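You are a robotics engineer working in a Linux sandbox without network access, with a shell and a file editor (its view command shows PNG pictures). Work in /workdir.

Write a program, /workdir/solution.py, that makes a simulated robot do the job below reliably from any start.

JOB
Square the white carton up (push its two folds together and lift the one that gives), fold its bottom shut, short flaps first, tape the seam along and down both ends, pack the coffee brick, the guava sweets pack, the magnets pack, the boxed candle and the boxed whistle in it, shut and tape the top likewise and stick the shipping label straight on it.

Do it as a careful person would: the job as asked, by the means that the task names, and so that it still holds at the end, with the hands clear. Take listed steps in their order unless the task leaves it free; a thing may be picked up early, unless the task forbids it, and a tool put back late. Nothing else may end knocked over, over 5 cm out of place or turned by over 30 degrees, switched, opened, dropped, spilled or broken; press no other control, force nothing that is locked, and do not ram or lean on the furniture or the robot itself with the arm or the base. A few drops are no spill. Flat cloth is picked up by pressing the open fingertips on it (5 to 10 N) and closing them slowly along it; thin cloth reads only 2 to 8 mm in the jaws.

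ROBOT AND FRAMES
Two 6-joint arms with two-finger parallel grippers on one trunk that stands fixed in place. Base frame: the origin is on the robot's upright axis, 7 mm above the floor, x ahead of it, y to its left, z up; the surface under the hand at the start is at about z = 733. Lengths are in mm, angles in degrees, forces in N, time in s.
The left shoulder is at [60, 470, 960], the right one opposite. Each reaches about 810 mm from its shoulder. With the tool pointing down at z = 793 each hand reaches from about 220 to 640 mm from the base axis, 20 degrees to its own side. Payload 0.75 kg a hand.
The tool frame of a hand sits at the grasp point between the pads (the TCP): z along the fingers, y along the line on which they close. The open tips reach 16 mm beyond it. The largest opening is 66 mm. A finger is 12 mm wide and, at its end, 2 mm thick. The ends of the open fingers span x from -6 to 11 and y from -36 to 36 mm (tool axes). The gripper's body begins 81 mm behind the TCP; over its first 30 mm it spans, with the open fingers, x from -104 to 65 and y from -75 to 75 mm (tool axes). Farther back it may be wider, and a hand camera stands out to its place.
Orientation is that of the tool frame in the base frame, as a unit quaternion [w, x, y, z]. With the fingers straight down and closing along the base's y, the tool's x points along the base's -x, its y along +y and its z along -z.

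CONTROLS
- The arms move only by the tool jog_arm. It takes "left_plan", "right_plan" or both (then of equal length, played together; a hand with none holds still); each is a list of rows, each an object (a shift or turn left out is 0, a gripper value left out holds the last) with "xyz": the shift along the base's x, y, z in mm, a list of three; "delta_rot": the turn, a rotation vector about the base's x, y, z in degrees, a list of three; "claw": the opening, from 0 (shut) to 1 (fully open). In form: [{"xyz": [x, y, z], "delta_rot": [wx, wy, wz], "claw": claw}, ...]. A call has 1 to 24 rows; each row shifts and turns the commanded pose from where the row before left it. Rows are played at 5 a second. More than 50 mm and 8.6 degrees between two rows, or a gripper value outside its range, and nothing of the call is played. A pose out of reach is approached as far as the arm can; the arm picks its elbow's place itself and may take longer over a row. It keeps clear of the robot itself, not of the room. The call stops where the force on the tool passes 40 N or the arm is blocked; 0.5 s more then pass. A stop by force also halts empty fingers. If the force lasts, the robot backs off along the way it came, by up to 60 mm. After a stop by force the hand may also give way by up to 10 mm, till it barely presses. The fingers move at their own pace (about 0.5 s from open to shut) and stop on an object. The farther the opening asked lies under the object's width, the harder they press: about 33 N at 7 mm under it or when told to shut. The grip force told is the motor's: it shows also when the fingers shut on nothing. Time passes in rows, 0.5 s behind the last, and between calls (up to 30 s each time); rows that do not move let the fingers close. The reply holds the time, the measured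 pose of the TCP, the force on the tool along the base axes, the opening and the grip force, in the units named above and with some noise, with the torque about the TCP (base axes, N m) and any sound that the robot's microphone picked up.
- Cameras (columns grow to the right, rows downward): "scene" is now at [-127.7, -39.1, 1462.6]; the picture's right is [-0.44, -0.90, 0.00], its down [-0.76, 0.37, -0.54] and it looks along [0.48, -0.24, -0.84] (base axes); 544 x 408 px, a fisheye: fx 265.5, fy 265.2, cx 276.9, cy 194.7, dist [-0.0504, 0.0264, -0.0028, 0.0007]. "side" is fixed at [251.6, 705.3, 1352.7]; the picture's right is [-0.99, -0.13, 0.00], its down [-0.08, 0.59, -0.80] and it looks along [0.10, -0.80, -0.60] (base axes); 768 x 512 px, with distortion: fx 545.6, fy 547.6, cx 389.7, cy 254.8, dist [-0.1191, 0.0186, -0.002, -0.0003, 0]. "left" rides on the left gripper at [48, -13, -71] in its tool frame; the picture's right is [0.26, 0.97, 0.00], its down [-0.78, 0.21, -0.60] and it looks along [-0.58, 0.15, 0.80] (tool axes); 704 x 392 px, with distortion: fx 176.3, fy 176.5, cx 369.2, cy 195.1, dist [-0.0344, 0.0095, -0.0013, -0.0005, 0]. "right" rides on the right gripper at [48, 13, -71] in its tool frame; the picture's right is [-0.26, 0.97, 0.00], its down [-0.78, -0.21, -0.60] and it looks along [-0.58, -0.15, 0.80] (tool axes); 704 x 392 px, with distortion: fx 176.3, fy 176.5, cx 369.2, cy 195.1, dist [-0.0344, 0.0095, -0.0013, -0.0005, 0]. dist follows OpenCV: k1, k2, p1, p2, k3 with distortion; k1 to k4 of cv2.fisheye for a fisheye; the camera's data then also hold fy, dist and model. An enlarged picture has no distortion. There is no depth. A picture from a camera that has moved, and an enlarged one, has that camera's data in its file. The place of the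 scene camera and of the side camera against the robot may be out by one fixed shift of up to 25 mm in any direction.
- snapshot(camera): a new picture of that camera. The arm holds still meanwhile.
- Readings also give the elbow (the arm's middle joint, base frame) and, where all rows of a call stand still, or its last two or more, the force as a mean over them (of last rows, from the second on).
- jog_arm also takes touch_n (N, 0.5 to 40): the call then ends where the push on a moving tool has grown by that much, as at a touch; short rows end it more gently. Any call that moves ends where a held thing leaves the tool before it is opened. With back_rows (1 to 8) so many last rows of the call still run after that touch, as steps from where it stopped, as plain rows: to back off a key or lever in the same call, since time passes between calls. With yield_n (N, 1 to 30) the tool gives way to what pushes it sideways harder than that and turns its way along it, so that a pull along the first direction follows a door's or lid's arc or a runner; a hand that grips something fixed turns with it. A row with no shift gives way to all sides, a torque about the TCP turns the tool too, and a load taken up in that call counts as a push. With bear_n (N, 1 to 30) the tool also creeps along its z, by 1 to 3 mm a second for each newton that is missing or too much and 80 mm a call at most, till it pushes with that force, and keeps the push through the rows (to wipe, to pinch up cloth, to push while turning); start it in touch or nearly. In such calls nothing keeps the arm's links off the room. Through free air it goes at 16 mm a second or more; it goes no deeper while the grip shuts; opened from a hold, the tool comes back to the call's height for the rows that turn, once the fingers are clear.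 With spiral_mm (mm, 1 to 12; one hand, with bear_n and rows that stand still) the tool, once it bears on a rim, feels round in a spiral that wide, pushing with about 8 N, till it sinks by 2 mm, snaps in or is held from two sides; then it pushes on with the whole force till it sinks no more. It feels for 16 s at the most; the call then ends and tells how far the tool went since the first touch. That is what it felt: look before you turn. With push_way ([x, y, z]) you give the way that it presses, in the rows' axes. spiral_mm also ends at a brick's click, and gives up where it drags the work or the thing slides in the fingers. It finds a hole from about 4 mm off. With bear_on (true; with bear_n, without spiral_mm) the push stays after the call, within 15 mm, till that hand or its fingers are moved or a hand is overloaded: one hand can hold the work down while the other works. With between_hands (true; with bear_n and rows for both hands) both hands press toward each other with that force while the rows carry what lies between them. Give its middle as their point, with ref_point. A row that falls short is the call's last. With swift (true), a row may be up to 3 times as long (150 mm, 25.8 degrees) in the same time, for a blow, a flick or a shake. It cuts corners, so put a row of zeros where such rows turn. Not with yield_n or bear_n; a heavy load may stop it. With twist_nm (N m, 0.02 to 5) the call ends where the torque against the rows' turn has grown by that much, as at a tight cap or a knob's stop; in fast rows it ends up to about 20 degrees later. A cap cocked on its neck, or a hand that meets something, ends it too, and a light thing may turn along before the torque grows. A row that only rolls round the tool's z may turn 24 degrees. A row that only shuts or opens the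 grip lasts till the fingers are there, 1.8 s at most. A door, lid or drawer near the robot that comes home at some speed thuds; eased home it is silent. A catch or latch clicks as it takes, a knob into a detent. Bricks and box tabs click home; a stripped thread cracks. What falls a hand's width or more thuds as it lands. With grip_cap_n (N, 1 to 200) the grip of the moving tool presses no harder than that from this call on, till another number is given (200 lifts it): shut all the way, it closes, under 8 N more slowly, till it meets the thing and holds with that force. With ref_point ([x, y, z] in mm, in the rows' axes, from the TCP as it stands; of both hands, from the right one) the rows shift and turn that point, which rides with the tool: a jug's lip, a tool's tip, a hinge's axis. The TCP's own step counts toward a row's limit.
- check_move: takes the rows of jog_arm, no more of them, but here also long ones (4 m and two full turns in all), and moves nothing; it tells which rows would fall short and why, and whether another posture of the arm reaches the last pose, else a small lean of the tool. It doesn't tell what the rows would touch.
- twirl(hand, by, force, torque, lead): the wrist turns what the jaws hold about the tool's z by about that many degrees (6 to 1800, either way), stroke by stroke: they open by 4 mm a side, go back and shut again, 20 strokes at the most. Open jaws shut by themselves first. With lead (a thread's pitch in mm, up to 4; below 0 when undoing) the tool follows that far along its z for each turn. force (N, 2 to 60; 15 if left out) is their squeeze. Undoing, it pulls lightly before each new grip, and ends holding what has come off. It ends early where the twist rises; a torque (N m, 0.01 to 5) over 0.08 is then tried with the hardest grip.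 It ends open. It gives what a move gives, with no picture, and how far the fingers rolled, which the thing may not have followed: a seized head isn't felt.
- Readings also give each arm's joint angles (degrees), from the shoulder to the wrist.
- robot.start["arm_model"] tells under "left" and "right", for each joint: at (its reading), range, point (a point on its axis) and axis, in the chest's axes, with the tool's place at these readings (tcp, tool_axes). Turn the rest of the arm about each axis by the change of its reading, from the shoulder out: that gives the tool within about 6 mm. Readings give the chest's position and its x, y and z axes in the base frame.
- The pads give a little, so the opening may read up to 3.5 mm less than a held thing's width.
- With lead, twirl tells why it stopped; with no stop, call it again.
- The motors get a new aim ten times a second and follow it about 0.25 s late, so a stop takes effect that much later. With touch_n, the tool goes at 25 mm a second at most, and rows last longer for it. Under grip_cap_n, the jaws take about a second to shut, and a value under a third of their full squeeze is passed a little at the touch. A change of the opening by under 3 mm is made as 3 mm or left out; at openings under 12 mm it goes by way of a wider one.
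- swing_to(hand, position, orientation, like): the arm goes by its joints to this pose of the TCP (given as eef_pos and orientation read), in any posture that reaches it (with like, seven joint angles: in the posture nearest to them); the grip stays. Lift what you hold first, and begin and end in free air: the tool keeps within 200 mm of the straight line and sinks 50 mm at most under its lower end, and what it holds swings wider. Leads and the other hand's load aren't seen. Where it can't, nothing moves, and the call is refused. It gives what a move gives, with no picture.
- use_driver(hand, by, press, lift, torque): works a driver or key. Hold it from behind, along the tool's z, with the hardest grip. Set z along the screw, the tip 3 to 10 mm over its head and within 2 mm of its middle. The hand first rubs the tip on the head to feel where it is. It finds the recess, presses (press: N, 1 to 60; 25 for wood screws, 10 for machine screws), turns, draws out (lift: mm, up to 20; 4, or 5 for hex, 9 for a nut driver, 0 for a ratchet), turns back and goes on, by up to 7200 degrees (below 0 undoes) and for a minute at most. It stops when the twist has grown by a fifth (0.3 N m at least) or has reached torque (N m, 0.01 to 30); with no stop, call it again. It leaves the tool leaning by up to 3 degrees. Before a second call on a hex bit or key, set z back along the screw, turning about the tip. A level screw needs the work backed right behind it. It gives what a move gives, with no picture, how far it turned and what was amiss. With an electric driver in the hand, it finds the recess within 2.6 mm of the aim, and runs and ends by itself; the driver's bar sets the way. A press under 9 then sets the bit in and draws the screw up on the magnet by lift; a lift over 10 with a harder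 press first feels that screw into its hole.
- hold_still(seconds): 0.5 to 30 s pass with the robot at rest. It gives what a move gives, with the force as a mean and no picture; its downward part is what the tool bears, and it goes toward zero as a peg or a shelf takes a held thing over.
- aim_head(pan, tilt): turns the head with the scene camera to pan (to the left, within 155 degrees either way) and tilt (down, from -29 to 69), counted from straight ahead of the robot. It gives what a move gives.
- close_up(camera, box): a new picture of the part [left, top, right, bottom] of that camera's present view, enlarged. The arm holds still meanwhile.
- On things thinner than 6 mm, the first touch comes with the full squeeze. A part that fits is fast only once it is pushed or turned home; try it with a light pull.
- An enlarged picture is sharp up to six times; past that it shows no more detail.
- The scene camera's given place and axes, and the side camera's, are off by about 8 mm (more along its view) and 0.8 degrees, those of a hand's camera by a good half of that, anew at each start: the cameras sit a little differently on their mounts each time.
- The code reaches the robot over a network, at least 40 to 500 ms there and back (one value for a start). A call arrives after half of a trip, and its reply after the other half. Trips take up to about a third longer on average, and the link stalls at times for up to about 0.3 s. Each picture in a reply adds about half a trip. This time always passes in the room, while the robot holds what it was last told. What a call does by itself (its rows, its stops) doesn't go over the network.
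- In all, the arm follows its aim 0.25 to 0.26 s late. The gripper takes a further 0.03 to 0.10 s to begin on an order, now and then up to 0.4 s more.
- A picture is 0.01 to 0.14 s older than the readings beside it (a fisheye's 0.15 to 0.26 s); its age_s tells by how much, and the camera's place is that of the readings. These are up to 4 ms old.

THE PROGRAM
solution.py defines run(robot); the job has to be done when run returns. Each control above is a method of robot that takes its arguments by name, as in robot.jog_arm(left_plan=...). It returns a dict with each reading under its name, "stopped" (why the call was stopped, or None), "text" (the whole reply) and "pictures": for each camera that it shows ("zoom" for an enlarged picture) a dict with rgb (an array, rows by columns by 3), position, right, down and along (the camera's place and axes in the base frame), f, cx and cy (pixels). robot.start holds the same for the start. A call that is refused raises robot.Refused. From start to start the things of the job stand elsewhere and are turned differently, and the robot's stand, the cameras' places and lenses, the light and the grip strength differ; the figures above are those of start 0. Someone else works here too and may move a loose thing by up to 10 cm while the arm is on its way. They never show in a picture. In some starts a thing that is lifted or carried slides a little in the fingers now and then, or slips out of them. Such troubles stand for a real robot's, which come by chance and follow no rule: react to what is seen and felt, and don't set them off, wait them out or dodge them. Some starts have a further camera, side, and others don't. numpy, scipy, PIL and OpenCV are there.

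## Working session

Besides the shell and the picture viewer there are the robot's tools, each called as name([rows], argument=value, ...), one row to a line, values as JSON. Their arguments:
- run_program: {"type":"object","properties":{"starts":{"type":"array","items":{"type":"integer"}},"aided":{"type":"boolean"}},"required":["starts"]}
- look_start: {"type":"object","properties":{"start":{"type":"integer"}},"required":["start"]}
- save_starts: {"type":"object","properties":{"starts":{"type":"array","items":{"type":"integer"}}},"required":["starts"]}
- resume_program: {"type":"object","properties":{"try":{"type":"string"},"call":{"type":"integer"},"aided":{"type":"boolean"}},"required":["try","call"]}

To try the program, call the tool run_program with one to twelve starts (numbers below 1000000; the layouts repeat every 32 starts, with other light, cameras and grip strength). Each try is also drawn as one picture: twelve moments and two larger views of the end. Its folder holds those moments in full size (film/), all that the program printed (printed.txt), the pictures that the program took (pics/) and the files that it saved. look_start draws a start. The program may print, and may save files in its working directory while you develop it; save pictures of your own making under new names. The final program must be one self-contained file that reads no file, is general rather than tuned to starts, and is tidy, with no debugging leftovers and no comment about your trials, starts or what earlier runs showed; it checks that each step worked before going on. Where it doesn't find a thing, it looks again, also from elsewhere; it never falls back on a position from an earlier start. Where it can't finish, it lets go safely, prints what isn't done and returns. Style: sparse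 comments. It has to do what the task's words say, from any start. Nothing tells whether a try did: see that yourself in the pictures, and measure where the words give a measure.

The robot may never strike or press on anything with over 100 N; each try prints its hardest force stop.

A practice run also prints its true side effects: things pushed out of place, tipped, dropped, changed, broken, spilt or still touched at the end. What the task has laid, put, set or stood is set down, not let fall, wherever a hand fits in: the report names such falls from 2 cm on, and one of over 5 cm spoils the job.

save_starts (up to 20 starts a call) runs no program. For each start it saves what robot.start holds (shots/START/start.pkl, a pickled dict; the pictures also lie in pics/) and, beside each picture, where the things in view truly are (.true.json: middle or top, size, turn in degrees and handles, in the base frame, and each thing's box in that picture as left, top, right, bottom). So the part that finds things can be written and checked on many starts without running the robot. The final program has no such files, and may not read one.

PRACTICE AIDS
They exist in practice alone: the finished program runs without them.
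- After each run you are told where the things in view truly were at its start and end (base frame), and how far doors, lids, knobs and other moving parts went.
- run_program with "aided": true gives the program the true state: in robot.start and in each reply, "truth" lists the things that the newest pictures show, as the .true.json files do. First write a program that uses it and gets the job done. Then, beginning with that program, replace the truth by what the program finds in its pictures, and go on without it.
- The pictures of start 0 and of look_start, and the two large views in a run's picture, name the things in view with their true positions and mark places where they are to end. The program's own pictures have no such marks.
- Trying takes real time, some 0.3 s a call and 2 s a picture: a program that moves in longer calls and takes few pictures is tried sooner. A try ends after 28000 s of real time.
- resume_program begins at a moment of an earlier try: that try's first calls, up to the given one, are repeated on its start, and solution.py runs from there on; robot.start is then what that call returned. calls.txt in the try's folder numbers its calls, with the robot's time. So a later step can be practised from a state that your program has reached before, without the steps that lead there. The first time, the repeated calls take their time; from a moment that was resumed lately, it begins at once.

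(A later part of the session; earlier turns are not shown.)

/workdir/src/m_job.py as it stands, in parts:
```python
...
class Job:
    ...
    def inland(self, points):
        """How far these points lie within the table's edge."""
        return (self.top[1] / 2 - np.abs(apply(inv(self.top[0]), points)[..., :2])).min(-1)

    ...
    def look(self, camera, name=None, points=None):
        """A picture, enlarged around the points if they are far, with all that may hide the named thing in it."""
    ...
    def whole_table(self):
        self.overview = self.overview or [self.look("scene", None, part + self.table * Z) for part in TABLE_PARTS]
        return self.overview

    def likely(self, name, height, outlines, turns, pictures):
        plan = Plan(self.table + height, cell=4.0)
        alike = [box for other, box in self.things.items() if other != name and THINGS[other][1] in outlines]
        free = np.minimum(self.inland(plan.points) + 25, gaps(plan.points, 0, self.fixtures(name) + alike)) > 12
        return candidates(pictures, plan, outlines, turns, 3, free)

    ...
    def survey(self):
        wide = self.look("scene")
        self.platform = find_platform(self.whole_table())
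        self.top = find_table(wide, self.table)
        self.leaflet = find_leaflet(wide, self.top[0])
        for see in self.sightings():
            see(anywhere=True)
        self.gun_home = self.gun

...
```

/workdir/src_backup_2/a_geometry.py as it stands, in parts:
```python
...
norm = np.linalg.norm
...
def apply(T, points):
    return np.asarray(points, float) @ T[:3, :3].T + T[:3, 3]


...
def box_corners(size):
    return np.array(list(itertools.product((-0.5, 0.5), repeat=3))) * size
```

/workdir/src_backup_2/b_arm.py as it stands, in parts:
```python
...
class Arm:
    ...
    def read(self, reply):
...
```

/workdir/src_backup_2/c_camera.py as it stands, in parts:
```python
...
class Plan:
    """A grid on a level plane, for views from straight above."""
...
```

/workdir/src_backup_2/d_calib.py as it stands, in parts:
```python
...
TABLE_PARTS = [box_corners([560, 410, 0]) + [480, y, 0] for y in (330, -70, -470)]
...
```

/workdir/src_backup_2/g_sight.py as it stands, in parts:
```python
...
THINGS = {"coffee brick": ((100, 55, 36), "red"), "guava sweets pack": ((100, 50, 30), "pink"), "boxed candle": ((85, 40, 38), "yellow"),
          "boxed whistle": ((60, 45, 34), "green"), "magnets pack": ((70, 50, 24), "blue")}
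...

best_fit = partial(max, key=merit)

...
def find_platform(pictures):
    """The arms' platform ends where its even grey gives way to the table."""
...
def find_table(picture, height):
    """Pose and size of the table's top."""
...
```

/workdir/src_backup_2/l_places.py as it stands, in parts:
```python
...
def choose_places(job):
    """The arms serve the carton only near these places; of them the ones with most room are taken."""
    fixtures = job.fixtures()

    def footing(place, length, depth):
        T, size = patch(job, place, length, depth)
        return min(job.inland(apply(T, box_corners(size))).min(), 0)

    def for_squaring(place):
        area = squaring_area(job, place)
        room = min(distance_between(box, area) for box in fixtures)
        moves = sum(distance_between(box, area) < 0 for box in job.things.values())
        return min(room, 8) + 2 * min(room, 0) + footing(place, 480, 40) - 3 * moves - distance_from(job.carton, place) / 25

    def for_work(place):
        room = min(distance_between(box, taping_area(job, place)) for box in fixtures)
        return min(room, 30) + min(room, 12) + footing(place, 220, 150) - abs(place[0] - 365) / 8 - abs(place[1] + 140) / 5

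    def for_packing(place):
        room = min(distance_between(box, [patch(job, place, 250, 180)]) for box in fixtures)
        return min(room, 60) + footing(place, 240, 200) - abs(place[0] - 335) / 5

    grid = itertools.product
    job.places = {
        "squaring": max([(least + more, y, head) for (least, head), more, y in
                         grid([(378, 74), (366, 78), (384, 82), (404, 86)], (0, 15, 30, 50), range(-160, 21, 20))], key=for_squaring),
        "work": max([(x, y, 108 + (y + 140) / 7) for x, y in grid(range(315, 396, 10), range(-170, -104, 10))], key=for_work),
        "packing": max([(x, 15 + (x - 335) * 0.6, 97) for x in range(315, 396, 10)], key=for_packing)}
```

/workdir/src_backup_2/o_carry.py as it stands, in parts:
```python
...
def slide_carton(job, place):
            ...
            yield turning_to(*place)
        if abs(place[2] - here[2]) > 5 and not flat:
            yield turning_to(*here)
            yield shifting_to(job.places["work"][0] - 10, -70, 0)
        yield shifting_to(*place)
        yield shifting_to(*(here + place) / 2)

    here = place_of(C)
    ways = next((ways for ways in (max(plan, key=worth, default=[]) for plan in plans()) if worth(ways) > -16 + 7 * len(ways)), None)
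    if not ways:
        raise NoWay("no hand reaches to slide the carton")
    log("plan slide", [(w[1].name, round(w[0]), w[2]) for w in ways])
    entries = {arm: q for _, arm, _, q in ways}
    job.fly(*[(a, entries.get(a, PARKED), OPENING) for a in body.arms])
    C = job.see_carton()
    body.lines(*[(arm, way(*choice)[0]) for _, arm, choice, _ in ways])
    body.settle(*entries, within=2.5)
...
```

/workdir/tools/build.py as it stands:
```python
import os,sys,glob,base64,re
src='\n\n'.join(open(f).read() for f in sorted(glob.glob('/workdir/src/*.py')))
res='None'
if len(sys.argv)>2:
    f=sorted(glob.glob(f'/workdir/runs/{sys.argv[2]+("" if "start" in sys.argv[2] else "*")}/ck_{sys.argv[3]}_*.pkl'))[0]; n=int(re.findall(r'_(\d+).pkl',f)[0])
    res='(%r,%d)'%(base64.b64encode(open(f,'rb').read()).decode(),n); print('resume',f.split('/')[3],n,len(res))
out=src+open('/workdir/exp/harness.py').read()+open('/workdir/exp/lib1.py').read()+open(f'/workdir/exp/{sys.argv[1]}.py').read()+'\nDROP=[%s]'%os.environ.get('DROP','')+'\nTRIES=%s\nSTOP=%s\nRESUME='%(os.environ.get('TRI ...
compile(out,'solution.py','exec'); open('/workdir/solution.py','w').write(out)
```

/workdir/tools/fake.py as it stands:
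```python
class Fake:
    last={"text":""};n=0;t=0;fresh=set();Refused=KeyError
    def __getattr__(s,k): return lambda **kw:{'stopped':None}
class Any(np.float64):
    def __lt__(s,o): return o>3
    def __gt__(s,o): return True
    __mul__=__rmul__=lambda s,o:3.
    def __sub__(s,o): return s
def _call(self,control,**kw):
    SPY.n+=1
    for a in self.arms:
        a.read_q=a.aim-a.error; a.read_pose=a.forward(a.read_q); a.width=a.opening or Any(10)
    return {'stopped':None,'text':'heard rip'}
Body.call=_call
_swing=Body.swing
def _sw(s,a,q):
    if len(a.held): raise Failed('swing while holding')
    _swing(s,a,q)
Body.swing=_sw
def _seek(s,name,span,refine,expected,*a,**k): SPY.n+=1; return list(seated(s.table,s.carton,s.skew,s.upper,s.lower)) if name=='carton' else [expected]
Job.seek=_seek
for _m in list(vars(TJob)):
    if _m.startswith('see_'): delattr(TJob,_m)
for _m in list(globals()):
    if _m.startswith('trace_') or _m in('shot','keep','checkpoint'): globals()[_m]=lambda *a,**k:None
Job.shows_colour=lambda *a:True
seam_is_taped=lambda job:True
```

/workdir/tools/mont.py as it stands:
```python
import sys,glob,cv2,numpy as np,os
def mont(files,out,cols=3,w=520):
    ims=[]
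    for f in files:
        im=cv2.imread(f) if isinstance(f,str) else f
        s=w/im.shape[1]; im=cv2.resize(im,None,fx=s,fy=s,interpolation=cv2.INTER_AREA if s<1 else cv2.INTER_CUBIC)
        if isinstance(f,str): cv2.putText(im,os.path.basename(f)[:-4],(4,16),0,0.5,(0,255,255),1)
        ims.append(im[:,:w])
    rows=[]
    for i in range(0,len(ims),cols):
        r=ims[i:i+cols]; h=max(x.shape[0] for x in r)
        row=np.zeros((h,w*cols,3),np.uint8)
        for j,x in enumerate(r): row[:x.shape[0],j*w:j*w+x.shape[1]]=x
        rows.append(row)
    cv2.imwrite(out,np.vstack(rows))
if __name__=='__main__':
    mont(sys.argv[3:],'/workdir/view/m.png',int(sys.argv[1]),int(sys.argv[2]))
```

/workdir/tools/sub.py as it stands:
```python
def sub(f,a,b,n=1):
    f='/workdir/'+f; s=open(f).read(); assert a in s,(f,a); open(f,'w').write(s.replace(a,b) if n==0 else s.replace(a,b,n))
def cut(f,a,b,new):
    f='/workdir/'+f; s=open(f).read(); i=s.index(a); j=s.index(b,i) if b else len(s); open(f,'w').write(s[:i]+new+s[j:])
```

View /workdir/runs/133_start224/film.png

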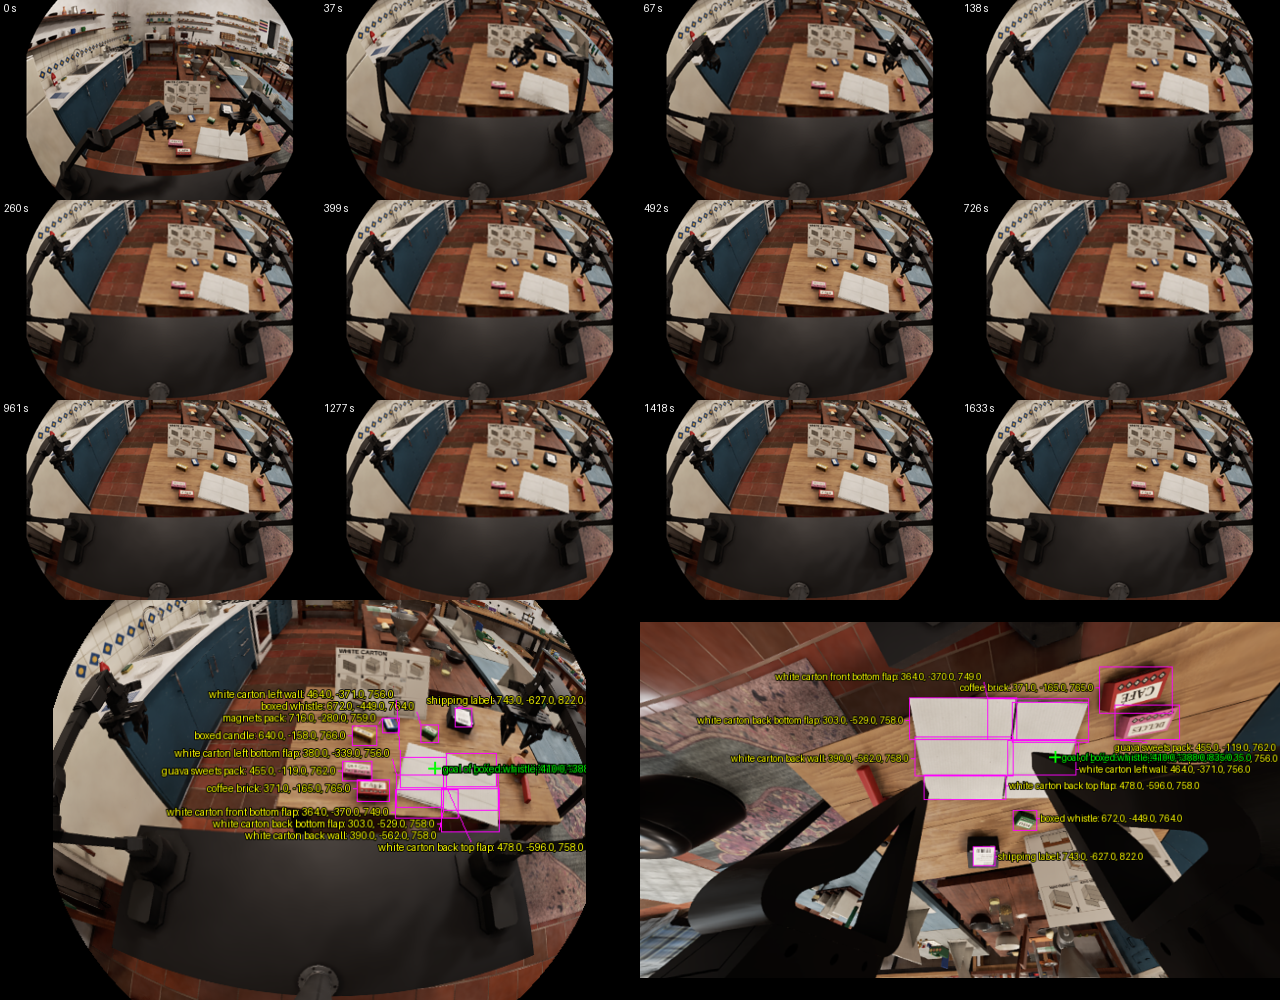

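```bash
cd /workdir && grep -n "def candidates" -A26 src/*.py | cut -d- -f3- ; grep -n "def colour_at" -A14 src/*.py | cut -d- -f3-; grep -n "def close_up" -A16 src/*.py | cut -d- -f3-; grep -n "TABLE_PARTS\|whole_table\|overview" src/*.py; python3 - <<'EOF'
exec(open('/workdir/tools/load.py').read())
J=pickle.load(open('/workdir/shots/jobs.pkl','rb'))
ys=[apply(j['top'][0],box_corners([*j['top'][1],0]))[:,1] for j in (J.values() if isinstance(J,dict) else J)]
print('right edge',sorted(int(y.min()) for y in ys)); print('left edge',sorted(int(y.max()) for y in ys))
EOF
```

```text
src/f_fit.py:149:def candidates(pictures, plan, outlines, turns, count=1, allowed=True, share=0.08):
    """The poses on a plan at which the outlines best cover their colours, and little around them does."""
    half = int(max(norm(outline, axis=1).max() for outline in outlines.values()) / plan.cell) + 6
    scores = np.zeros((len(turns), *plan.points.shape[:2]), np.float32)
    for colour, outline in outlines.items():
        shown, seen = colour_at(pictures, plan.points, colour)
        signs = np.float32((shown * allowed - share * seen) / np.maximum(seen, 1))
        for score, turn in zip(scores, turns):
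            corners = np.int32(np.round(outline @ rz(turn)[:2, :2].T / plan.cell + half))
            pattern = cv2.fillConvexPoly(np.zeros((2 * half + 1,) * 2, np.float32), cv2.convexHull(corners[:, ::-1].copy()), 1)
            kernel = (1.7 * pattern - 0.7 * cv2.dilate(pattern, np.ones((9, 9)))) / pattern.sum()
            score += cv2.filter2D(signs, -1, kernel, borderType=cv2.BORDER_CONSTANT)
    score, found = np.where(allowed, scores.max(0), -1), []
    for _ in range(count):
        cell = np.unravel_index(score.argmax(), score.shape)
        found.append(pose(plan.points[cell], rz(turns[scores.argmax(0)[cell]])))
        cv2.circle(score, cell[::-1], half // 2 + 4, -1, -1)
    return found
src/f_fit.py:142:def colour_at(pictures, points, colour):
    """For a grid of points, in how many pictures each has this colour, and in how many it is in view."""
    sights = [p.sample(points, np.dstack([likeness(p.balanced, colour), np.ones(p.rgb.shape[:2], np.float32)]))
              * ~p.hidden(points)[..., None] for p in pictures]
    return np.moveaxis(np.sum(sights, 0), 2, 0)


def candidates(pictures, plan, outlines, turns, count=1, allowed=True, share=0.08):
    """The poses on a plan at which the outlines best cover their colours, and little around them does."""
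    half = int(max(norm(outline, axis=1).max() for outline in outlines.values()) / plan.cell) + 6
    scores = np.zeros((len(turns), *plan.points.shape[:2]), np.float32)
    for colour, outline in outlines.items():
        shown, seen = colour_at(pictures, plan.points, colour)
        signs = np.float32((shown * allowed - share * seen) / np.maximum(seen, 1))
        for score, turn in zip(scores, turns):
src/b_arm.py:295:    def close_up(self, camera, points):
        """An enlarged picture that holds these points."""
        view = self.placed(camera, self.views[camera].copy())
        size = vec(*view.rgb.shape[1::-1])
        uv = np.clip(view.project(points), 0, size)
        half = np.maximum(np.ptp(uv, axis=0) / 2, size / 12)
        middle = np.clip((uv.min(0) + uv.max(0)) / 2, half, size - half)
        box = [int(v) for v in np.r_[middle - half, middle + half]]
        return self.placed(camera, Picture(self.call("close_up", camera=camera, box=box)["pictures"]["zoom"]))
src/d_calib.py:6:TABLE_PARTS = [box_corners([560, 410, 0]) + [480, y, 0] for y in (330, -70, -470)]
src/d_calib.py:136:    scenes = [body.close_up("scene", part + plan.z * Z) for part in TABLE_PARTS]
src/m_job.py:12:        self.platform, self.leaflet, self.overview, self.missed = PLATFORM, [], [], []
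src/m_job.py:58:            self.overview = []
src/m_job.py:81:    def whole_table(self):
src/m_job.py:82:        self.overview = self.overview or [self.look("scene", None, part + self.table * Z) for part in TABLE_PARTS]
src/m_job.py:83:        return self.overview
src/m_job.py:102:            return self.whole_table() + [self.look(camera) for camera in cameras[1:]]
src/m_job.py:244:        self.platform = find_platform(self.whole_table())
right edge [-968, -954, -917, -908, -892, -822, -806, -802, -794, -789, -784, -784, -782, -771, -768, -757, -745, -724, -717, -710, -700, -694, -672, -663, -653, -645, -642, -630, -620, -612, -596, -590]
left edge [406, 411, 437, 449, 454, 469, 484, 501, 509, 521, 525, 525, 525, 532, 550, 551, 556, 561, 569, 572, 581, 582, 586, 589, 593, 593, 595, 638, 652, 656, 677, 685]
```

```bash
cd /workdir && grep -n "def find_platform" -A14 src/*.py | cut -d- -f3-; python3 - <<'EOF'
exec(open('/workdir/tools/sub.py').read())
sub('src/d_calib.py','for y in (330, -70, -470)]\n','for y in (330, -70, -470)]\nOUTER_PARTS = TABLE_PARTS[0] + 400 * Y, TABLE_PARTS[-1] - 400 * Y\n')
sub('src/m_job.py','''        self.overview = self.overview or [self.look("scene", None, part + self.table * Z) for part in TABLE_PARTS]
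''','''        parts = TABLE_PARTS + [part for part in OUTER_PARTS if self.inland(part.mean(0)) > 0]
        self.overview = self.overview or [self.look("scene", None, part + self.table * Z) for part in parts]
''')
sub('src/m_job.py','plan = Plan(self.table + height, cell=4.0)','plan = Plan(self.table + height, (100, -1070), (860, 930), 4.0)')
sub('src/m_job.py','''        self.platform = find_platform(self.whole_table())
        self.top = find_table(wide, self.table)
''','''        self.top = find_table(wide, self.table)
        self.platform = find_platform(self.whole_table())
''')
cut('src/l_places.py','    grid = itertools.product',None,'''    def best(merit, reach, places):
        return max((place for place in places if norm(place[:2] - job.body.left.shoulder[:2]) < reach), key=merit)

    grid, nearest = itertools.product, [(378, 74), (366, 78), (384, 82), (404, 86)]
    job.places = {
        "squaring": best(for_squaring, 726, [(x + more, y, head) for (x, head), more, y in grid(nearest, (0, 15, 30, 50), range(-160, 21, 20))]),
        "work": best(for_work, 702, [(x, y, 108 + (y + 140) / 7) for x, y in grid(range(315, 396, 10), range(-170, -104, 10))]),
        "packing": best(for_packing, 600, [(x, 15 + (x - 335) * 0.6, 97) for x in range(315, 396, 10)])}
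''')
sub('src/l_places.py','def best(merit, reach, places)','def best(worth, reach, places)'); sub('src/l_places.py','key=merit','key=worth')
EOF
python3 tools/dryall.py 128 1152 2176 -v 2>&1 | cut -c1-200 | grep -v easiest | head -60; TRIES=7 python3 tools/build.py full
```

```text
src/g_sight.py:79:def find_platform(pictures):
    """The arms' platform ends where its even grey gives way to the table."""
    T, size = PLATFORM
    across = np.arange(-20, 21)
    points = apply(T, size / 2 * [1, 0, 1]) + across[:, None, None] * X + np.arange(-300, 301, 4)[:, None] * Y
    changes = sum(np.abs(np.diff(np.float32(p.sample(points)), axis=0)).sum((1, 2)) for p in pictures)
    return shifted(T, across[changes.argmax()] * X), size


def find_table(picture, height):
    """Pose and size of the table's top."""
    plan = Plan(height, (0, -1000), (1100, 800), 8.0)
    T, = candidates([picture], plan, {"table": rectangle(TABLE)}, range(-30, 31), share=0.5)
    shown, seen = colour_at([picture], plan.points, "table")
    local, limits = apply(inv(T), plan.points)[..., :2], np.array([-TABLE / 2, TABLE / 2])
128: 487c room+2
{'squaring': (408, -160, 74), 'work': (395, -140, 108.0), 'packing': (395, 51.0, 97)}
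2 t0 plan aside coffee br right (180, 0, 0, 0, 0) (372 -169) (340 -745)
19 t0 plan aside guava swe right (0, 0, 0, 0, 0) (456 -124) (610 -610)
33 t0 plan left []
33 t0 plan slide [('right', 14, ((408, -160, np.float64(69.22468204897322)), 0, 270, 10))]
43 t0 plan slide [('left', 7, ((408, -160, 74), np.float64(170.0), 45, 10)), ('right', 15, ((408, -160, 74), np.float64(-136.0), 270, 10))]
240 t0 plan coffee br r (0, -30) 6
258 t0 plan guava swe r (0, 0) -7
275 t0 plan boxed can r (0, -30) 6
289 t0 plan boxed whi r (0, 20) 2
307 t0 plan magnets p r (0, -30) 3
441 t0 plan slide [('right', 10, ((np.float64(410.0), np.float64(-80.0), np.float64(108.0)), 0, 0, -10))]
452 t0 plan label (410 -80 108) 11.69 (0, 22, -90)
{'squaring': (408, -160, 74), 'work': (395, -140, 108.0), 'packing': (395, 51.0, 97)}
2 t0 plan aside coffee br right (180, 0, 0, 0, 0) (376 -164) (355 -745)
19 t0 plan aside guava swe right (0, 0, 0, 0, 0) (460 -118) (610 -625)
34 t0 plan left []
34 t0 plan slide [('right', 14, ((408, -160, np.float64(69.52753545998002)), 0, 270, 10))]
43 t0 plan slide [('left', 7, ((408, -160, 74), np.float64(170.0), 90, 10)), ('right', 15, ((408, -160, 74), np.float64(-136.0), 270, 10))]
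244 t0 plan coffee br r (0, -30) 6
261 t0 plan guava swe r (0, -30) 5
276 t0 plan boxed can r (180, 30) 5
290 t0 plan boxed whi r (180, -20) 6
306 t0 plan aside magnets p right (180, 45, 0, 0, 0) (721 -276) (340 -520)
325 t0 plan magnets p r (180, 20) 7
457 t0 plan slide [('right', 10, ((np.float64(410.0), np.float64(-80.0), np.float64(108.0)), 0, 0, -10))]
468 t0 plan label (410 -80 108) 10.44 (0, 22, -90)
{'squaring': (408, -160, 74), 'work': (395, -140, 108.0), 'packing': (395, 51.0, 97)}
2 t0 plan aside coffee br right (180, 0, 0, 0, 0) (373 -164) (340 -745)
19 t0 plan aside guava swe right (0, 0, 0, 0, 0) (457 -120) (595 -640)
34 t0 plan left []
34 t0 plan slide [('right', 14, ((408, -160, np.float64(68.91573247983888)), 0, 270, 10))]
43 t0 plan slide [('left', 6, ((408, -160, 74), np.float64(170.0), 90, 10)), ('right', 15, ((408, -160, 74), np.float64(-136.0), 270, 10))]
244 t0 plan coffee br r (0, -30) 7
261 t0 plan guava swe r (0, -30) 5
276 t0 plan boxed can r (180, 30) 5
290 t0 plan boxed whi r (180, -20) 6
306 t0 plan magnets p r (0, -30) 0
440 t0 plan slide [('right', 10, ((np.float64(410.0), np.float64(-80.0), np.float64(108.0)), 0, 0, -10))]
451 t0 plan label (410 -80 108) 10.75 (0, 22, -90)
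```

```bash
cd /workdir && (nohup python3 tools/dryall.py > /tmp/dry32.txt 2>&1 &) ; echo started
```

```text
started
```

run_program(starts=[224,128,161], aided=true)

```text
start 224: the program ran to its end; ended at 86 s after 45 calls; force stops 0; side effects: none; picture: runs/135_start224/film.png
truly, at the start (base frame, mm): white carton middle [451.0, -404.0, 749.0], turned -111.0 degrees; coffee brick middle [371.0, -165.0, 765.0], turned -95.0 degrees; white carton inside top [410.0, -388.0, 835.0], turned -111.0 degrees; guava sweets pack middle [455.0, -119.0, 762.0], turned -98.0 degrees; magnets pack middle [716.0, -280.0, 759.0], turned 8.0 degrees; boxed candle middle [640.0, -158.0, 766.0], turned 58.0 degrees; boxed whistle middle [672.0, -449.0, 764.0], turned -132.0 degrees; shipping label middle [743.0, -627.0, 822.0], turned -109.0 degrees; white carton front bottom flap middle [364.0, -370.0, 749.0], turned to 0.0 degrees (shut 90.0, open 0.0); white carton left bottom flap middle [380.0, -339.0, 756.0], turned to 0.0 degrees (shut 90.0, open 0.0); white carton back bottom flap middle [303.0, -529.0, 758.0], turned to 0.0 degrees (shut 90.0, open 0.0); white carton right bottom flap middle [294.0, -563.0, 752.0], turned to -0.0 degrees (shut 90.0, open 0.0); white carton left wall middle [464.0, -371.0, 756.0], turned to 2.0 degrees (shut 90.0, open 0.0); white carton back wall middle [390.0, -562.0, 758.0], turned to 178.0 degrees (shut 90.0, open 0.0); white carton right wall middle [378.0, -595.0, 752.0], turned to 2.0 degrees (shut 90.0, open 0.0); white carton left top flap middle [548.0, -403.0, 756.0], turned to 0.0 degrees (shut 90.0, open 0.0)
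truly, at the end (base frame, mm): white carton middle [451.0, -404.0, 749.0], turned -111.0 degrees; coffee brick middle [371.0, -165.0, 765.0], turned -95.0 degrees; white carton inside top [410.0, -388.0, 835.0], turned -111.0 degrees; guava sweets pack middle [455.0, -119.0, 762.0], turned -98.0 degrees; magnets pack middle [716.0, -280.0, 759.0], turned 8.0 degrees; boxed candle middle [640.0, -158.0, 766.0], turned 58.0 degrees; boxed whistle middle [672.0, -449.0, 764.0], turned -132.0 degrees; shipping label middle [743.0, -627.0, 822.0], turned -109.0 degrees; white carton back bottom flap middle [303.0, -529.0, 758.0], turned to 0.0 degrees (shut 90.0, open 0.0); white carton right bottom flap middle [294.0, -563.0, 752.0], turned to -0.0 degrees (shut 90.0, open 0.0); white carton back wall middle [390.0, -562.0, 758.0], turned to 178.0 degrees (shut 90.0, open 0.0); white carton right wall middle [378.0, -595.0, 752.0], turned to 2.0 degrees (shut 90.0, open 0.0); white carton front bottom flap middle [364.0, -370.0, 749.0], turned to 0.0 degrees (shut 90.0, open 0.0); white carton left bottom flap middle [380.0, -339.0, 756.0], turned to 0.0 degrees (shut 90.0, open 0.0); white carton left wall middle [464.0, -371.0, 756.0], turned to 2.0 degrees (shut 90.0, open 0.0); white carton back top flap middle [478.0, -596.0, 758.0], turned to 0.0 degrees (shut 90.0, open 0.0)
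truly, parts that move: white carton front bottom flap turns from 90 (shut) to 0 (open) degrees: 0 at the start, 0 to 0 on the way, 0 at the end; white carton left bottom flap turns from 90 (shut) to 0 (open) degrees: 0 at the start, 0 to 0 on the way, 0 at the end; white carton back bottom flap turns from 90 (shut) to 0 (open) degrees: 0 at the start, 0 to 0 on the way, 0 at the end; white carton right bottom flap turns from 90 (shut) to 0 (open) degrees: -0 at the start, -0 to -0 on the way, -0 at the end; white carton left wall turns from 90 (shut) to 0 (open) degrees: 2 at the start, 2 to 2 on the way, 2 at the end; white carton back wall turns from 90 (shut) to 0 (open) degrees: 178 at the start, 178 to 178 on the way, 178 at the end; white carton right wall turns from 90 (shut) to 0 (open) degrees: 2 at the start, 2 to 2 on the way, 2 at the end; white carton left top flap turns from 90 (shut) to 0 (open) degrees: 0 at the start, 0 to 0 on the way, 0 at the end
KeyError('red tape gun')

start 128: the program ran to its end; ended at 98 s after 45 calls; force stops 0; side effects: none; picture: runs/135_start128/film.png
truly, at the start (base frame, mm): white carton middle [451.0, -404.0, 746.0], turned -111.0 degrees; coffee brick middle [371.0, -165.0, 763.0], turned -95.0 degrees; white carton inside top [410.0, -388.0, 833.0], turned -111.0 degrees; guava sweets pack middle [455.0, -119.0, 760.0], turned -98.0 degrees; magnets pack middle [716.0, -280.0, 757.0], turned 8.0 degrees; boxed candle middle [640.0, -158.0, 764.0], turned 58.0 degrees; boxed whistle middle [672.0, -449.0, 762.0], turned -132.0 degrees; shipping label middle [743.0, -627.0, 820.0], turned -109.0 degrees; white carton front bottom flap middle [364.0, -370.0, 746.0], turned to 0.0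 degrees (shut 90.0, open 0.0); white carton left bottom flap middle [380.0, -339.0, 753.0], turned to 0.0 degrees (shut 90.0, open 0.0); white carton back bottom flap middle [303.0, -529.0, 756.0], turned to 0.0 degrees (shut 90.0, open 0.0); white carton left wall middle [464.0, -371.0, 753.0], turned to 2.0 degrees (shut 90.0, open 0.0); white carton back wall middle [390.0, -562.0, 756.0], turned to 178.0 degrees (shut 90.0, open 0.0); white carton left top flap middle [548.0, -403.0, 753.0], turned to 0.0 degrees (shut 90.0, open 0.0); white carton front top flap middle [539.0, -437.0, 746.0], turned to 0.0 degrees (shut 90.0, open 0.0); white carton back top flap middle [478.0, -596.0, 756.0], turned to 0.0 degrees (shut 90.0, open 0.0)
truly, at the end (base frame, mm): white carton middle [451.0, -404.0, 746.0], turned -111.0 degrees; coffee brick middle [371.0, -165.0, 763.0], turned -95.0 degrees; white carton inside top [410.0, -388.0, 833.0], turned -111.0 degrees; guava sweets pack middle [455.0, -119.0, 760.0], turned -98.0 degrees; magnets pack middle [716.0, -280.0, 757.0], turned 8.0 degrees; boxed candle middle [640.0, -158.0, 764.0], turned 58.0 degrees; boxed whistle middle [672.0, -449.0, 762.0], turned -132.0 degrees; shipping label middle [743.0, -627.0, 820.0], turned -109.0 degrees; white carton back bottom flap middle [303.0, -529.0, 756.0], turned to 0.0 degrees (shut 90.0, open 0.0); white carton back wall middle [390.0, -562.0, 756.0], turned to 178.0 degrees (shut 90.0, open 0.0); white carton front bottom flap middle [364.0, -370.0, 746.0], turned to 0.0 degrees (shut 90.0, open 0.0); white carton left bottom flap middle [380.0, -339.0, 753.0], turned to 0.0 degrees (shut 90.0, open 0.0); white carton left wall middle [464.0, -371.0, 753.0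], turned to 2.0 degrees (shut 90.0, open 0.0); white carton back top flap middle [478.0, -596.0, 756.0], turned to 0.0 degrees (shut 90.0, open 0.0); white carton front top flap middle [539.0, -437.0, 746.0], turned to 0.0 degrees (shut 90.0, open 0.0); white carton left top flap middle [548.0, -403.0, 753.0], turned to 0.0 degrees (shut 90.0, open 0.0)
truly, parts that move: white carton front bottom flap turns from 90 (shut) to 0 (open) degrees: 0 at the start, 0 to 0 on the way, 0 at the end; white carton left bottom flap turns from 90 (shut) to 0 (open) degrees: 0 at the start, 0 to 0 on the way, 0 at the end; white carton back bottom flap turns from 90 (shut) to 0 (open) degrees: 0 at the start, 0 to 0 on the way, 0 at the end; white carton left wall turns from 90 (shut) to 0 (open) degrees: 2 at the start, 2 to 2 on the way, 2 at the end; white carton back wall turns from 90 (shut) to 0 (open) degrees: 178 at the start, 178 to 178 on the way, 178 at the end; white carton left top flap turns from 90 (shut) to 0 (open) degrees: 0 at the start, 0 to 0 on the way, 0 at the end; white carton front top flap turns from 90 (shut) to 0 (open) degrees: 0 at the start, 0 to 0 on the way, 0 at the end; white carton back top flap turns from 90 (shut) to 0 (open) degrees: 0 at the start, 0 to 0 on the way, 0 at the end
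KeyError('red tape gun')

start 161: the program ran to its end; ended at 1428 s after 664 calls; force stops 0; side effects: none; picture: runs/135_start161/film.png
truly, at the start (base frame, mm): coffee brick middle [365.0, 309.0, 762.0], turned -56.0 degrees; white carton inside top [389.0, 1.0, 833.0], turned -100.0 degrees; guava sweets pack middle [524.0, 325.0, 759.0], turned 149.0 degrees; magnets pack middle [521.0, 165.0, 756.0], turned 177.0 degrees; boxed candle middle [633.0, 269.0, 763.0], turned 73.0 degrees; boxed whistle middle [641.0, 83.0, 761.0], turned -138.0 degrees; shipping label middle [708.0, -240.0, 819.0], turned -105.0 degrees; white carton front bottom flap middle [340.0, 9.0, 746.0], turned to 0.0 degrees (shut 90.0, open 0.0); white carton back bottom flap middle [311.0, -158.0, 756.0], turned to 0.0 degrees (shut 90.0, open 0.0); white carton left bottom flap middle [350.0, 43.0, 753.0], turned to 0.0 degrees (shut 90.0, open 0.0); white carton back wall middle [404.0, -174.0, 756.0], turned to 178.0 degrees (shut 90.0, open 0.0); white carton left wall middle [438.0, 28.0, 753.0], turned to 2.0 degrees (shut 90.0, open 0.0); white carton right bottom flap middle [309.0, -193.0, 749.0], turned to -0.0 degrees (shut 90.0, open 0.0); white carton right wall middle [398.0, -209.0, 749.0], turned to 2.0 degrees (shut 90.0, open 0.0); white carton front top flap middle [525.0, -22.0, 746.0], turned to 0.0 degrees (shut 90.0, open 0.0); white carton left top flap middle [527.0, 13.0, 753.0], turned to 0.0 degrees (shut 90.0, open 0.0)
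truly, at the end (base frame, mm): white carton middle [476.0, -27.0, 796.0], turned -77.0 degrees; coffee brick middle [415.0, 12.0, 769.0], turned 104.0 degrees; white carton inside top [391.0, -47.0, 752.0], turned -77.0 degrees; guava sweets pack middle [439.0, -97.0, 766.0], turned -76.0 degrees; magnets pack middle [425.0, 8.0, 799.0], turned -74.0 degrees; boxed candle middle [338.0, -17.0, 770.0], turned -76.0 degrees; boxed whistle middle [367.0, -102.0, 768.0], turned -66.0 degrees; shipping label middle [359.0, -60.0, 849.0], turned 13.0 degrees; red tape gun middle [467.0, -387.0, 773.0], turned 12.0 degrees
truly, parts that move: white carton front bottom flap turns from 90 (shut) to 0 (open) degrees: 0 at the start, -2.1 to 90.3 on the way, 90 at the end; white carton back bottom flap turns from 90 (shut) to 0 (open) degrees: 0 at the start, -1 to 90.2 on the way, 90 at the end; white carton left bottom flap turns from 90 (shut) to 0 (open) degrees: 0 at the start, 0 to 93.6 on the way, 89.7 at the end; white carton back wall turns from 90 (shut) to 0 (open) degrees: 178 at the start, 83.4 to 178 on the way, 92.3 at the end; white carton left wall turns from 90 (shut) to 0 (open) degrees: 2 at the start, 2 to 96.6 on the way, 87.7 at the end; white carton right bottom flap turns from 90 (shut) to 0 (open) degrees: -0 at the start, -0 to 124.7 on the way, 89.7 at the end; white carton right wall turns from 90 (shut) to 0 (open) degrees: 2 at the start, 2 to 96.6 on the way, 87.7 at the end; white carton front top flap turns from 90 (shut) to 0 (open) degrees: 0 at the start, -0.9 to 90.3 on the way, 90.2 at the end
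```

```bash
cd /workdir; cat /tmp/dry32.txt; echo; ls runs/135_start224; cat tools/l.sh; tail -n 25 runs/135_start224/log.txt | cut -c1-200; grep -n "red tape gun" exp/*.py | cut -c1-220
```

```text
0: 502c; 1: 490c; 2: 520c; 3: 466c; 4: 446c; 5: 454c; 6: 512c; 7: 497c; 8: 548c; 9: 516c; 10: 526c; 11: 515c; 12: 527c stand-3; 13: 495c; 14: 498c; 15: 489c; 16: 514c; 17: 473c; 18: 491c; 19: 443c; 20: 453c drag; 21: 464c; 22: 482c; 23: 452c drag; 24: 509c; 25: 460c; 26: 458c; 27: 481c; 28: 556c pack 17s; 29: 445c; 30: 492c; 31: 491c; 
calls.txt
film
film.png
kp_0032_calib.pkl
kp_0038_see_carton.pkl
kp_0039_see_label.pkl
kp_0040_see_gun.pkl
kp_0041_see_thing.pkl
kp_0042_see_thing.pkl
kp_0043_see_thing.pkl
kp_0044_see_thing.pkl
kp_0045_see_thing.pkl
log.txt
o_0038_0.jpg
o_0039_0.jpg
o_0040_0.jpg
o_0041_0.jpg
o_0042_0.jpg
o_0043_0.jpg
o_0044_0.jpg
o_0045_0.jpg
pics
printed.txt
solution.py
trace.pkl
#!/bin/bash
# l.sh run from to
awk -v a=$2 -v b=$3 '$1>=a && $1<=b' /workdir/runs/$1/log.txt | grep -vE "${X:-easiest|see_label|see_gun|TEXT..stopped}" | sed -E 's/ t[0-9]+//; s/np.float64//g; s/ \(the readings.*one//' | cut -c1-${W:-140}
32 t70 calib 748.98 [69, 189, 227, 293, 287, 74, 145, 120, 341, 427] [0.6 0.4 0.5 0.4 0.2 0.2 0.4 0.5 0.5 0.4 1.3 1.6] [  4.1 -13.5 -14.8   0.4  -0.4   0.7] [-0.7  0.1 -0.5  1.3 -0.5  2.6] [-1.3  0.3 
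37 t70 leaflet 62.00 62.00 (208 240 133)
38 t70 see_carton 67/76 at (429 -479 69) err (9 4 2 0) skew 88 (0 0 0 0) W2 B[0 0 0 0] T[0? - 0? 0]
39 t70 see_label 32/34 (7 7 2; -0.3)
40 t70 see_gun 114/132 ?
41 t70 see_thing 46/46 coffee br (8 5 1; 0.1) (55 36)
42 t70 see_thing 39/39 guava swe (7 4 2; 0.7) (50 30)
43 t70 see_thing 47/48 boxed can (6 4 2; 0.7) (40 38)
44 t70 see_thing 29/32 boxed whi (7 6 2; 1.8) (45 34)
45 t70 see_thing 39/39 magnets p (7 5 2; -1.3) (50 24)
45 t70 GAVE UP KeyError('red tape gun') main:3048>gauge:2877
45 t70 END real 95
exp/e5.py:16:    let_go(job); job.park(); SPY.snapshot(camera='side'); ps=job.whole_table(); t=SPY.T['red tape gun']; log('gun',t)
exp/harness.py:19:    A=np.array([job.things[n][0][:3,3] for n in THINGS]+[job.label[:3,3],apply(job.gun,29*Z)]); B=np.array([SPY.T[n]['centre'] for n in [*THINGS,'shipping label','red tape gun']])
exp/lib1.py:2:    g=SPY.T['red tape gun']; c=np.array(g['centre'])
exp/lib1.py:39:    if m=='see_gun': return d2(r@pose(29*Z),fresh('red tape gun'),0,360),
exp/lib1.py:69:    log('aim',ii(apply(K@R.target@inv(grip),ROLLER)),'read',ii(apply(K@G,ROLLER)),'true' if 'red tape gun' in SPY.fresh else '?',ii(apply(K@tgun(G),ROLLER)),'F',ii(K[:3,:3]@R.force),R.width,ii(offset(job.c
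```

```bash
cd /workdir && sed -n 15,26p exp/harness.py | cut -c1-260; sed -n 1,12p exp/lib1.py | cut -c1-200; grep -n "tgun" exp/*.py | cut -c1-140 | grep -E "harness|lib1|full"
```

```text
        if k in t: t[k]=apply(G,t[k]).round(1).tolist()
    if 'yaw' in t: t['yaw']=round(float(t['yaw']+heading(G[:3,0])),1)
    return t
def gauge(job):
    A=np.array([job.things[n][0][:3,3] for n in THINGS]+[job.label[:3,3],apply(job.gun,29*Z)]); B=np.array([SPY.T[n]['centre'] for n in [*THINGS,'shipping label','red tape gun']])
    a,b=A-A.mean(0),B-B.mean(0); M=rz(atan2(np.cross(b,a)[:,2].sum(),(a*b)[:,:2].sum())); G=pose(A.mean(0)-M@B.mean(0),M)
    SPY.T={k:gauged(t,G) for k,t in SPY.T.items()}; SPY.T['gauge']={'T':G}; log('gauge',G[:3,3],heading(M[:,0]),'worst',np.abs(apply(G,B)-A).max())
class Spy:
    def __init__(s,robot,n=0):
        s._r=robot; s.start=robot.start; s.Refused=robot.Refused; s.n=n; s.T={'right wall':{'now':2}}; s.fresh=set(); s.t=robot.start.get('time_s',0); s.note(robot.start)
    def note(s,r):
        if r.get('truth'): s.fresh={t['name'].replace('white carton ','') for t in r['truth']}
def tgun(guess):
    g=SPY.T['red tape gun']; c=np.array(g['centre'])
    if g['tilt']<2: return pose(c,rz(g['yaw']))@pose([0,0,-29])
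    h=np.array(g['handles'][0])
    M=Rotation.align_vectors([c-h,guess[:3,1]],[[93,17,0],[0,1,0]])[0].as_matrix()
    return pose(c,M)@pose([0,0,-29])
def tfolds(K):
    C=tframe(); M=inv(K)@C; up,lo=np.zeros(4),np.zeros(4)
    for n,d in(('left',X),('back',Y),('right',-X),('front',-Y)):
        for e,s in(('top',1),('bottom',-1)):
            k=int(round(heading(M[:3,:3]@d)/90))%4; a=SPY.T.get(f'{n} {e} flap',{}).get('now',0)
            if s*M[2,2]>0: up[k]=a
exp/lib1.py:1:def tgun(guess):
exp/lib1.py:44:        G=a[0].pose@inv(r); return 'roller err',ii(apply(G,ROLLER)-apply(tgun(G),ROLLER)),'slid',ii(offset(a[1],r)),a[0].widt
exp/lib1.py:69:    log('aim',ii(apply(K@R.target@inv(grip),ROLLER)),'read',ii(apply(K@G,ROLLER)),'true' if 'red tape gun' in SPY.fresh else 
```

```bash
cd /workdir && python3 - <<'EOF'
exec(open('/workdir/tools/sub.py').read())
sub('exp/harness.py',"[job.label[:3,3],apply(job.gun,29*Z)]); B=np.array([SPY.T[n]['centre'] for n in [*THINGS,'shipping label','red tape gun']])","[job.label[:3,3]]); B=np.array([SPY.T[n]['centre'] for n in [*THINGS,'shipping label']])")
sub('exp/lib1.py',"    g=SPY.T['red tape gun']; c=","    if 'red tape gun' not in SPY.T: return guess\n    g=SPY.T['red tape gun']; c=")
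EOF
TRIES=7 python3 tools/build.py full
```

```text
(no output)
```

run_program(starts=[224,128], aided=true)

```text
start 224: the program ran to its end; ended at 1787 s after 870 calls; force stops 0; side effects: none; picture: runs/136_start224/film.png
truly, at the start (base frame, mm): white carton middle [451.0, -404.0, 749.0], turned -111.0 degrees; coffee brick middle [371.0, -165.0, 765.0], turned -95.0 degrees; white carton inside top [410.0, -388.0, 835.0], turned -111.0 degrees; guava sweets pack middle [455.0, -119.0, 762.0], turned -98.0 degrees; magnets pack middle [716.0, -280.0, 759.0], turned 8.0 degrees; boxed candle middle [640.0, -158.0, 766.0], turned 58.0 degrees; boxed whistle middle [672.0, -449.0, 764.0], turned -132.0 degrees; shipping label middle [743.0, -627.0, 822.0], turned -109.0 degrees; white carton front bottom flap middle [364.0, -370.0, 749.0], turned to 0.0 degrees (shut 90.0, open 0.0); white carton left bottom flap middle [380.0, -339.0, 756.0], turned to 0.0 degrees (shut 90.0, open 0.0); white carton back bottom flap middle [303.0, -529.0, 758.0], turned to 0.0 degrees (shut 90.0, open 0.0); white carton right bottom flap middle [294.0, -563.0, 752.0], turned to -0.0 degrees (shut 90.0, open 0.0); white carton left wall middle [464.0, -371.0, 756.0], turned to 2.0 degrees (shut 90.0, open 0.0); white carton back wall middle [390.0, -562.0, 758.0], turned to 178.0 degrees (shut 90.0, open 0.0); white carton right wall middle [378.0, -595.0, 752.0], turned to 2.0 degrees (shut 90.0, open 0.0); white carton left top flap middle [548.0, -403.0, 756.0], turned to 0.0 degrees (shut 90.0, open 0.0)
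truly, at the end (base frame, mm): white carton middle [486.0, -51.0, 799.0], turned -69.0 degrees; coffee brick middle [417.0, -16.0, 772.0], turned -69.0 degrees; white carton inside top [405.0, -82.0, 755.0], turned -69.0 degrees; guava sweets pack middle [460.0, -123.0, 769.0], turned 111.0 degrees; magnets pack middle [419.0, -21.0, 802.0], turned 112.0 degrees; boxed candle middle [354.0, -45.0, 773.0], turned 110.0 degrees; boxed whistle middle [388.0, -135.0, 771.0], turned 111.0 degrees; shipping label middle [364.0, -101.0, 853.0], turned 21.0 degrees; white carton right top flap middle [433.0, -159.0, 846.0], turned to 89.8 degrees (shut 90.0, open 0.0)
truly, parts that move: white carton front bottom flap turns from 90 (shut) to 0 (open) degrees: 0 at the start, -2.9 to 90 on the way, 90 at the end; white carton left bottom flap turns from 90 (shut) to 0 (open) degrees: 0 at the start, 0 to 93.1 on the way, 89.7 at the end; white carton back bottom flap turns from 90 (shut) to 0 (open) degrees: 0 at the start, -1 to 90.3 on the way, 90 at the end; white carton right bottom flap turns from 90 (shut) to 0 (open) degrees: -0 at the start, -0 to 123.7 on the way, 89.7 at the end; white carton left wall turns from 90 (shut) to 0 (open) degrees: 2 at the start, 2 to 91 on the way, 87.7 at the end; white carton back wall turns from 90 (shut) to 0 (open) degrees: 178 at the start, 89 to 178 on the way, 92.3 at the end; white carton right wall turns from 90 (shut) to 0 (open) degrees: 2 at the start, 2 to 91 on the way, 87.7 at the end; white carton left top flap turns from 90 (shut) to 0 (open) degrees: 0 at the start, -4.7 to 93.8 on the way, 89.8 at the end

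start 128: the program ran to its end; ended at 1356 s after 934 calls; force stops 0; side effects: none; picture: runs/136_start128/film.png
truly, at the start (base frame, mm): white carton middle [451.0, -404.0, 746.0], turned -111.0 degrees; coffee brick middle [371.0, -165.0, 763.0], turned -95.0 degrees; white carton inside top [410.0, -388.0, 833.0], turned -111.0 degrees; guava sweets pack middle [455.0, -119.0, 760.0], turned -98.0 degrees; magnets pack middle [716.0, -280.0, 757.0], turned 8.0 degrees; boxed candle middle [640.0, -158.0, 764.0], turned 58.0 degrees; boxed whistle middle [672.0, -449.0, 762.0], turned -132.0 degrees; shipping label middle [743.0, -627.0, 820.0], turned -109.0 degrees; white carton front bottom flap middle [364.0, -370.0, 746.0], turned to 0.0 degrees (shut 90.0, open 0.0); white carton left bottom flap middle [380.0, -339.0, 753.0], turned to 0.0 degrees (shut 90.0, open 0.0); white carton back bottom flap middle [303.0, -529.0, 756.0], turned to 0.0 degrees (shut 90.0, open 0.0); white carton left wall middle [464.0, -371.0, 753.0], turned to 2.0 degrees (shut 90.0, open 0.0); white carton back wall middle [390.0, -562.0, 756.0], turned to 178.0 degrees (shut 90.0, open 0.0); white carton left top flap middle [548.0, -403.0, 753.0], turned to 0.0 degrees (shut 90.0, open 0.0); white carton front top flap middle [539.0, -437.0, 746.0], turned to 0.0 degrees (shut 90.0, open 0.0); white carton back top flap middle [478.0, -596.0, 756.0], turned to 0.0 degrees (shut 90.0, open 0.0)
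truly, at the end (base frame, mm): white carton middle [441.0, -96.0, 748.0], turned -116.0 degrees; coffee brick middle [314.0, -734.0, 763.0], turned 165.0 degrees; guava sweets pack middle [600.0, -630.0, 760.0], turned 165.0 degrees; magnets pack middle [716.0, -280.0, 757.0], turned 8.0 degrees; boxed candle middle [657.0, -136.0, 764.0], turned 43.0 degrees; boxed whistle middle [672.0, -449.0, 762.0], turned -132.0 degrees; shipping label middle [743.0, -627.0, 820.0], turned -109.0 degrees; white carton right wall middle [384.0, -213.0, 834.0], turned to 84.8 degrees (shut 90.0, open 0.0); white carton right top flap middle [465.0, -252.0, 833.0], turned to 0.1 degrees (shut 90.0, open 0.0); white carton right bottom flap middle [304.0, -173.0, 835.0], turned to -0.0 degrees (shut 90.0, open 0.0)
truly, parts that move: white carton front bottom flap turns from 90 (shut) to 0 (open) degrees: 0 at the start, -1.9 to 0.1 on the way, -1.9 at the end; white carton left bottom flap turns from 90 (shut) to 0 (open) degrees: 0 at the start, 0 to 83.1 on the way, 43.3 at the end; white carton back bottom flap turns from 90 (shut) to 0 (open) degrees: 0 at the start, 0 to 0 on the way, 0 at the end; white carton left wall turns from 90 (shut) to 0 (open) degrees: 2 at the start, 2 to 93.5 on the way, 84.8 at the end; white carton back wall turns from 90 (shut) to 0 (open) degrees: 178 at the start, 86.5 to 178 on the way, 95.2 at the end; white carton left top flap turns from 90 (shut) to 0 (open) degrees: 0 at the start, 0 to 0 on the way, -0 at the end; white carton front top flap turns from 90 (shut) to 0 (open) degrees: 0 at the start, 0 to 0.4 on the way, 0.3 at the end; white carton back top flap turns from 90 (shut) to 0 (open) degrees: 0 at the start, 0 to 0 on the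 way, 0 at the end
NoWay('the left arm lacks reach or room')
```

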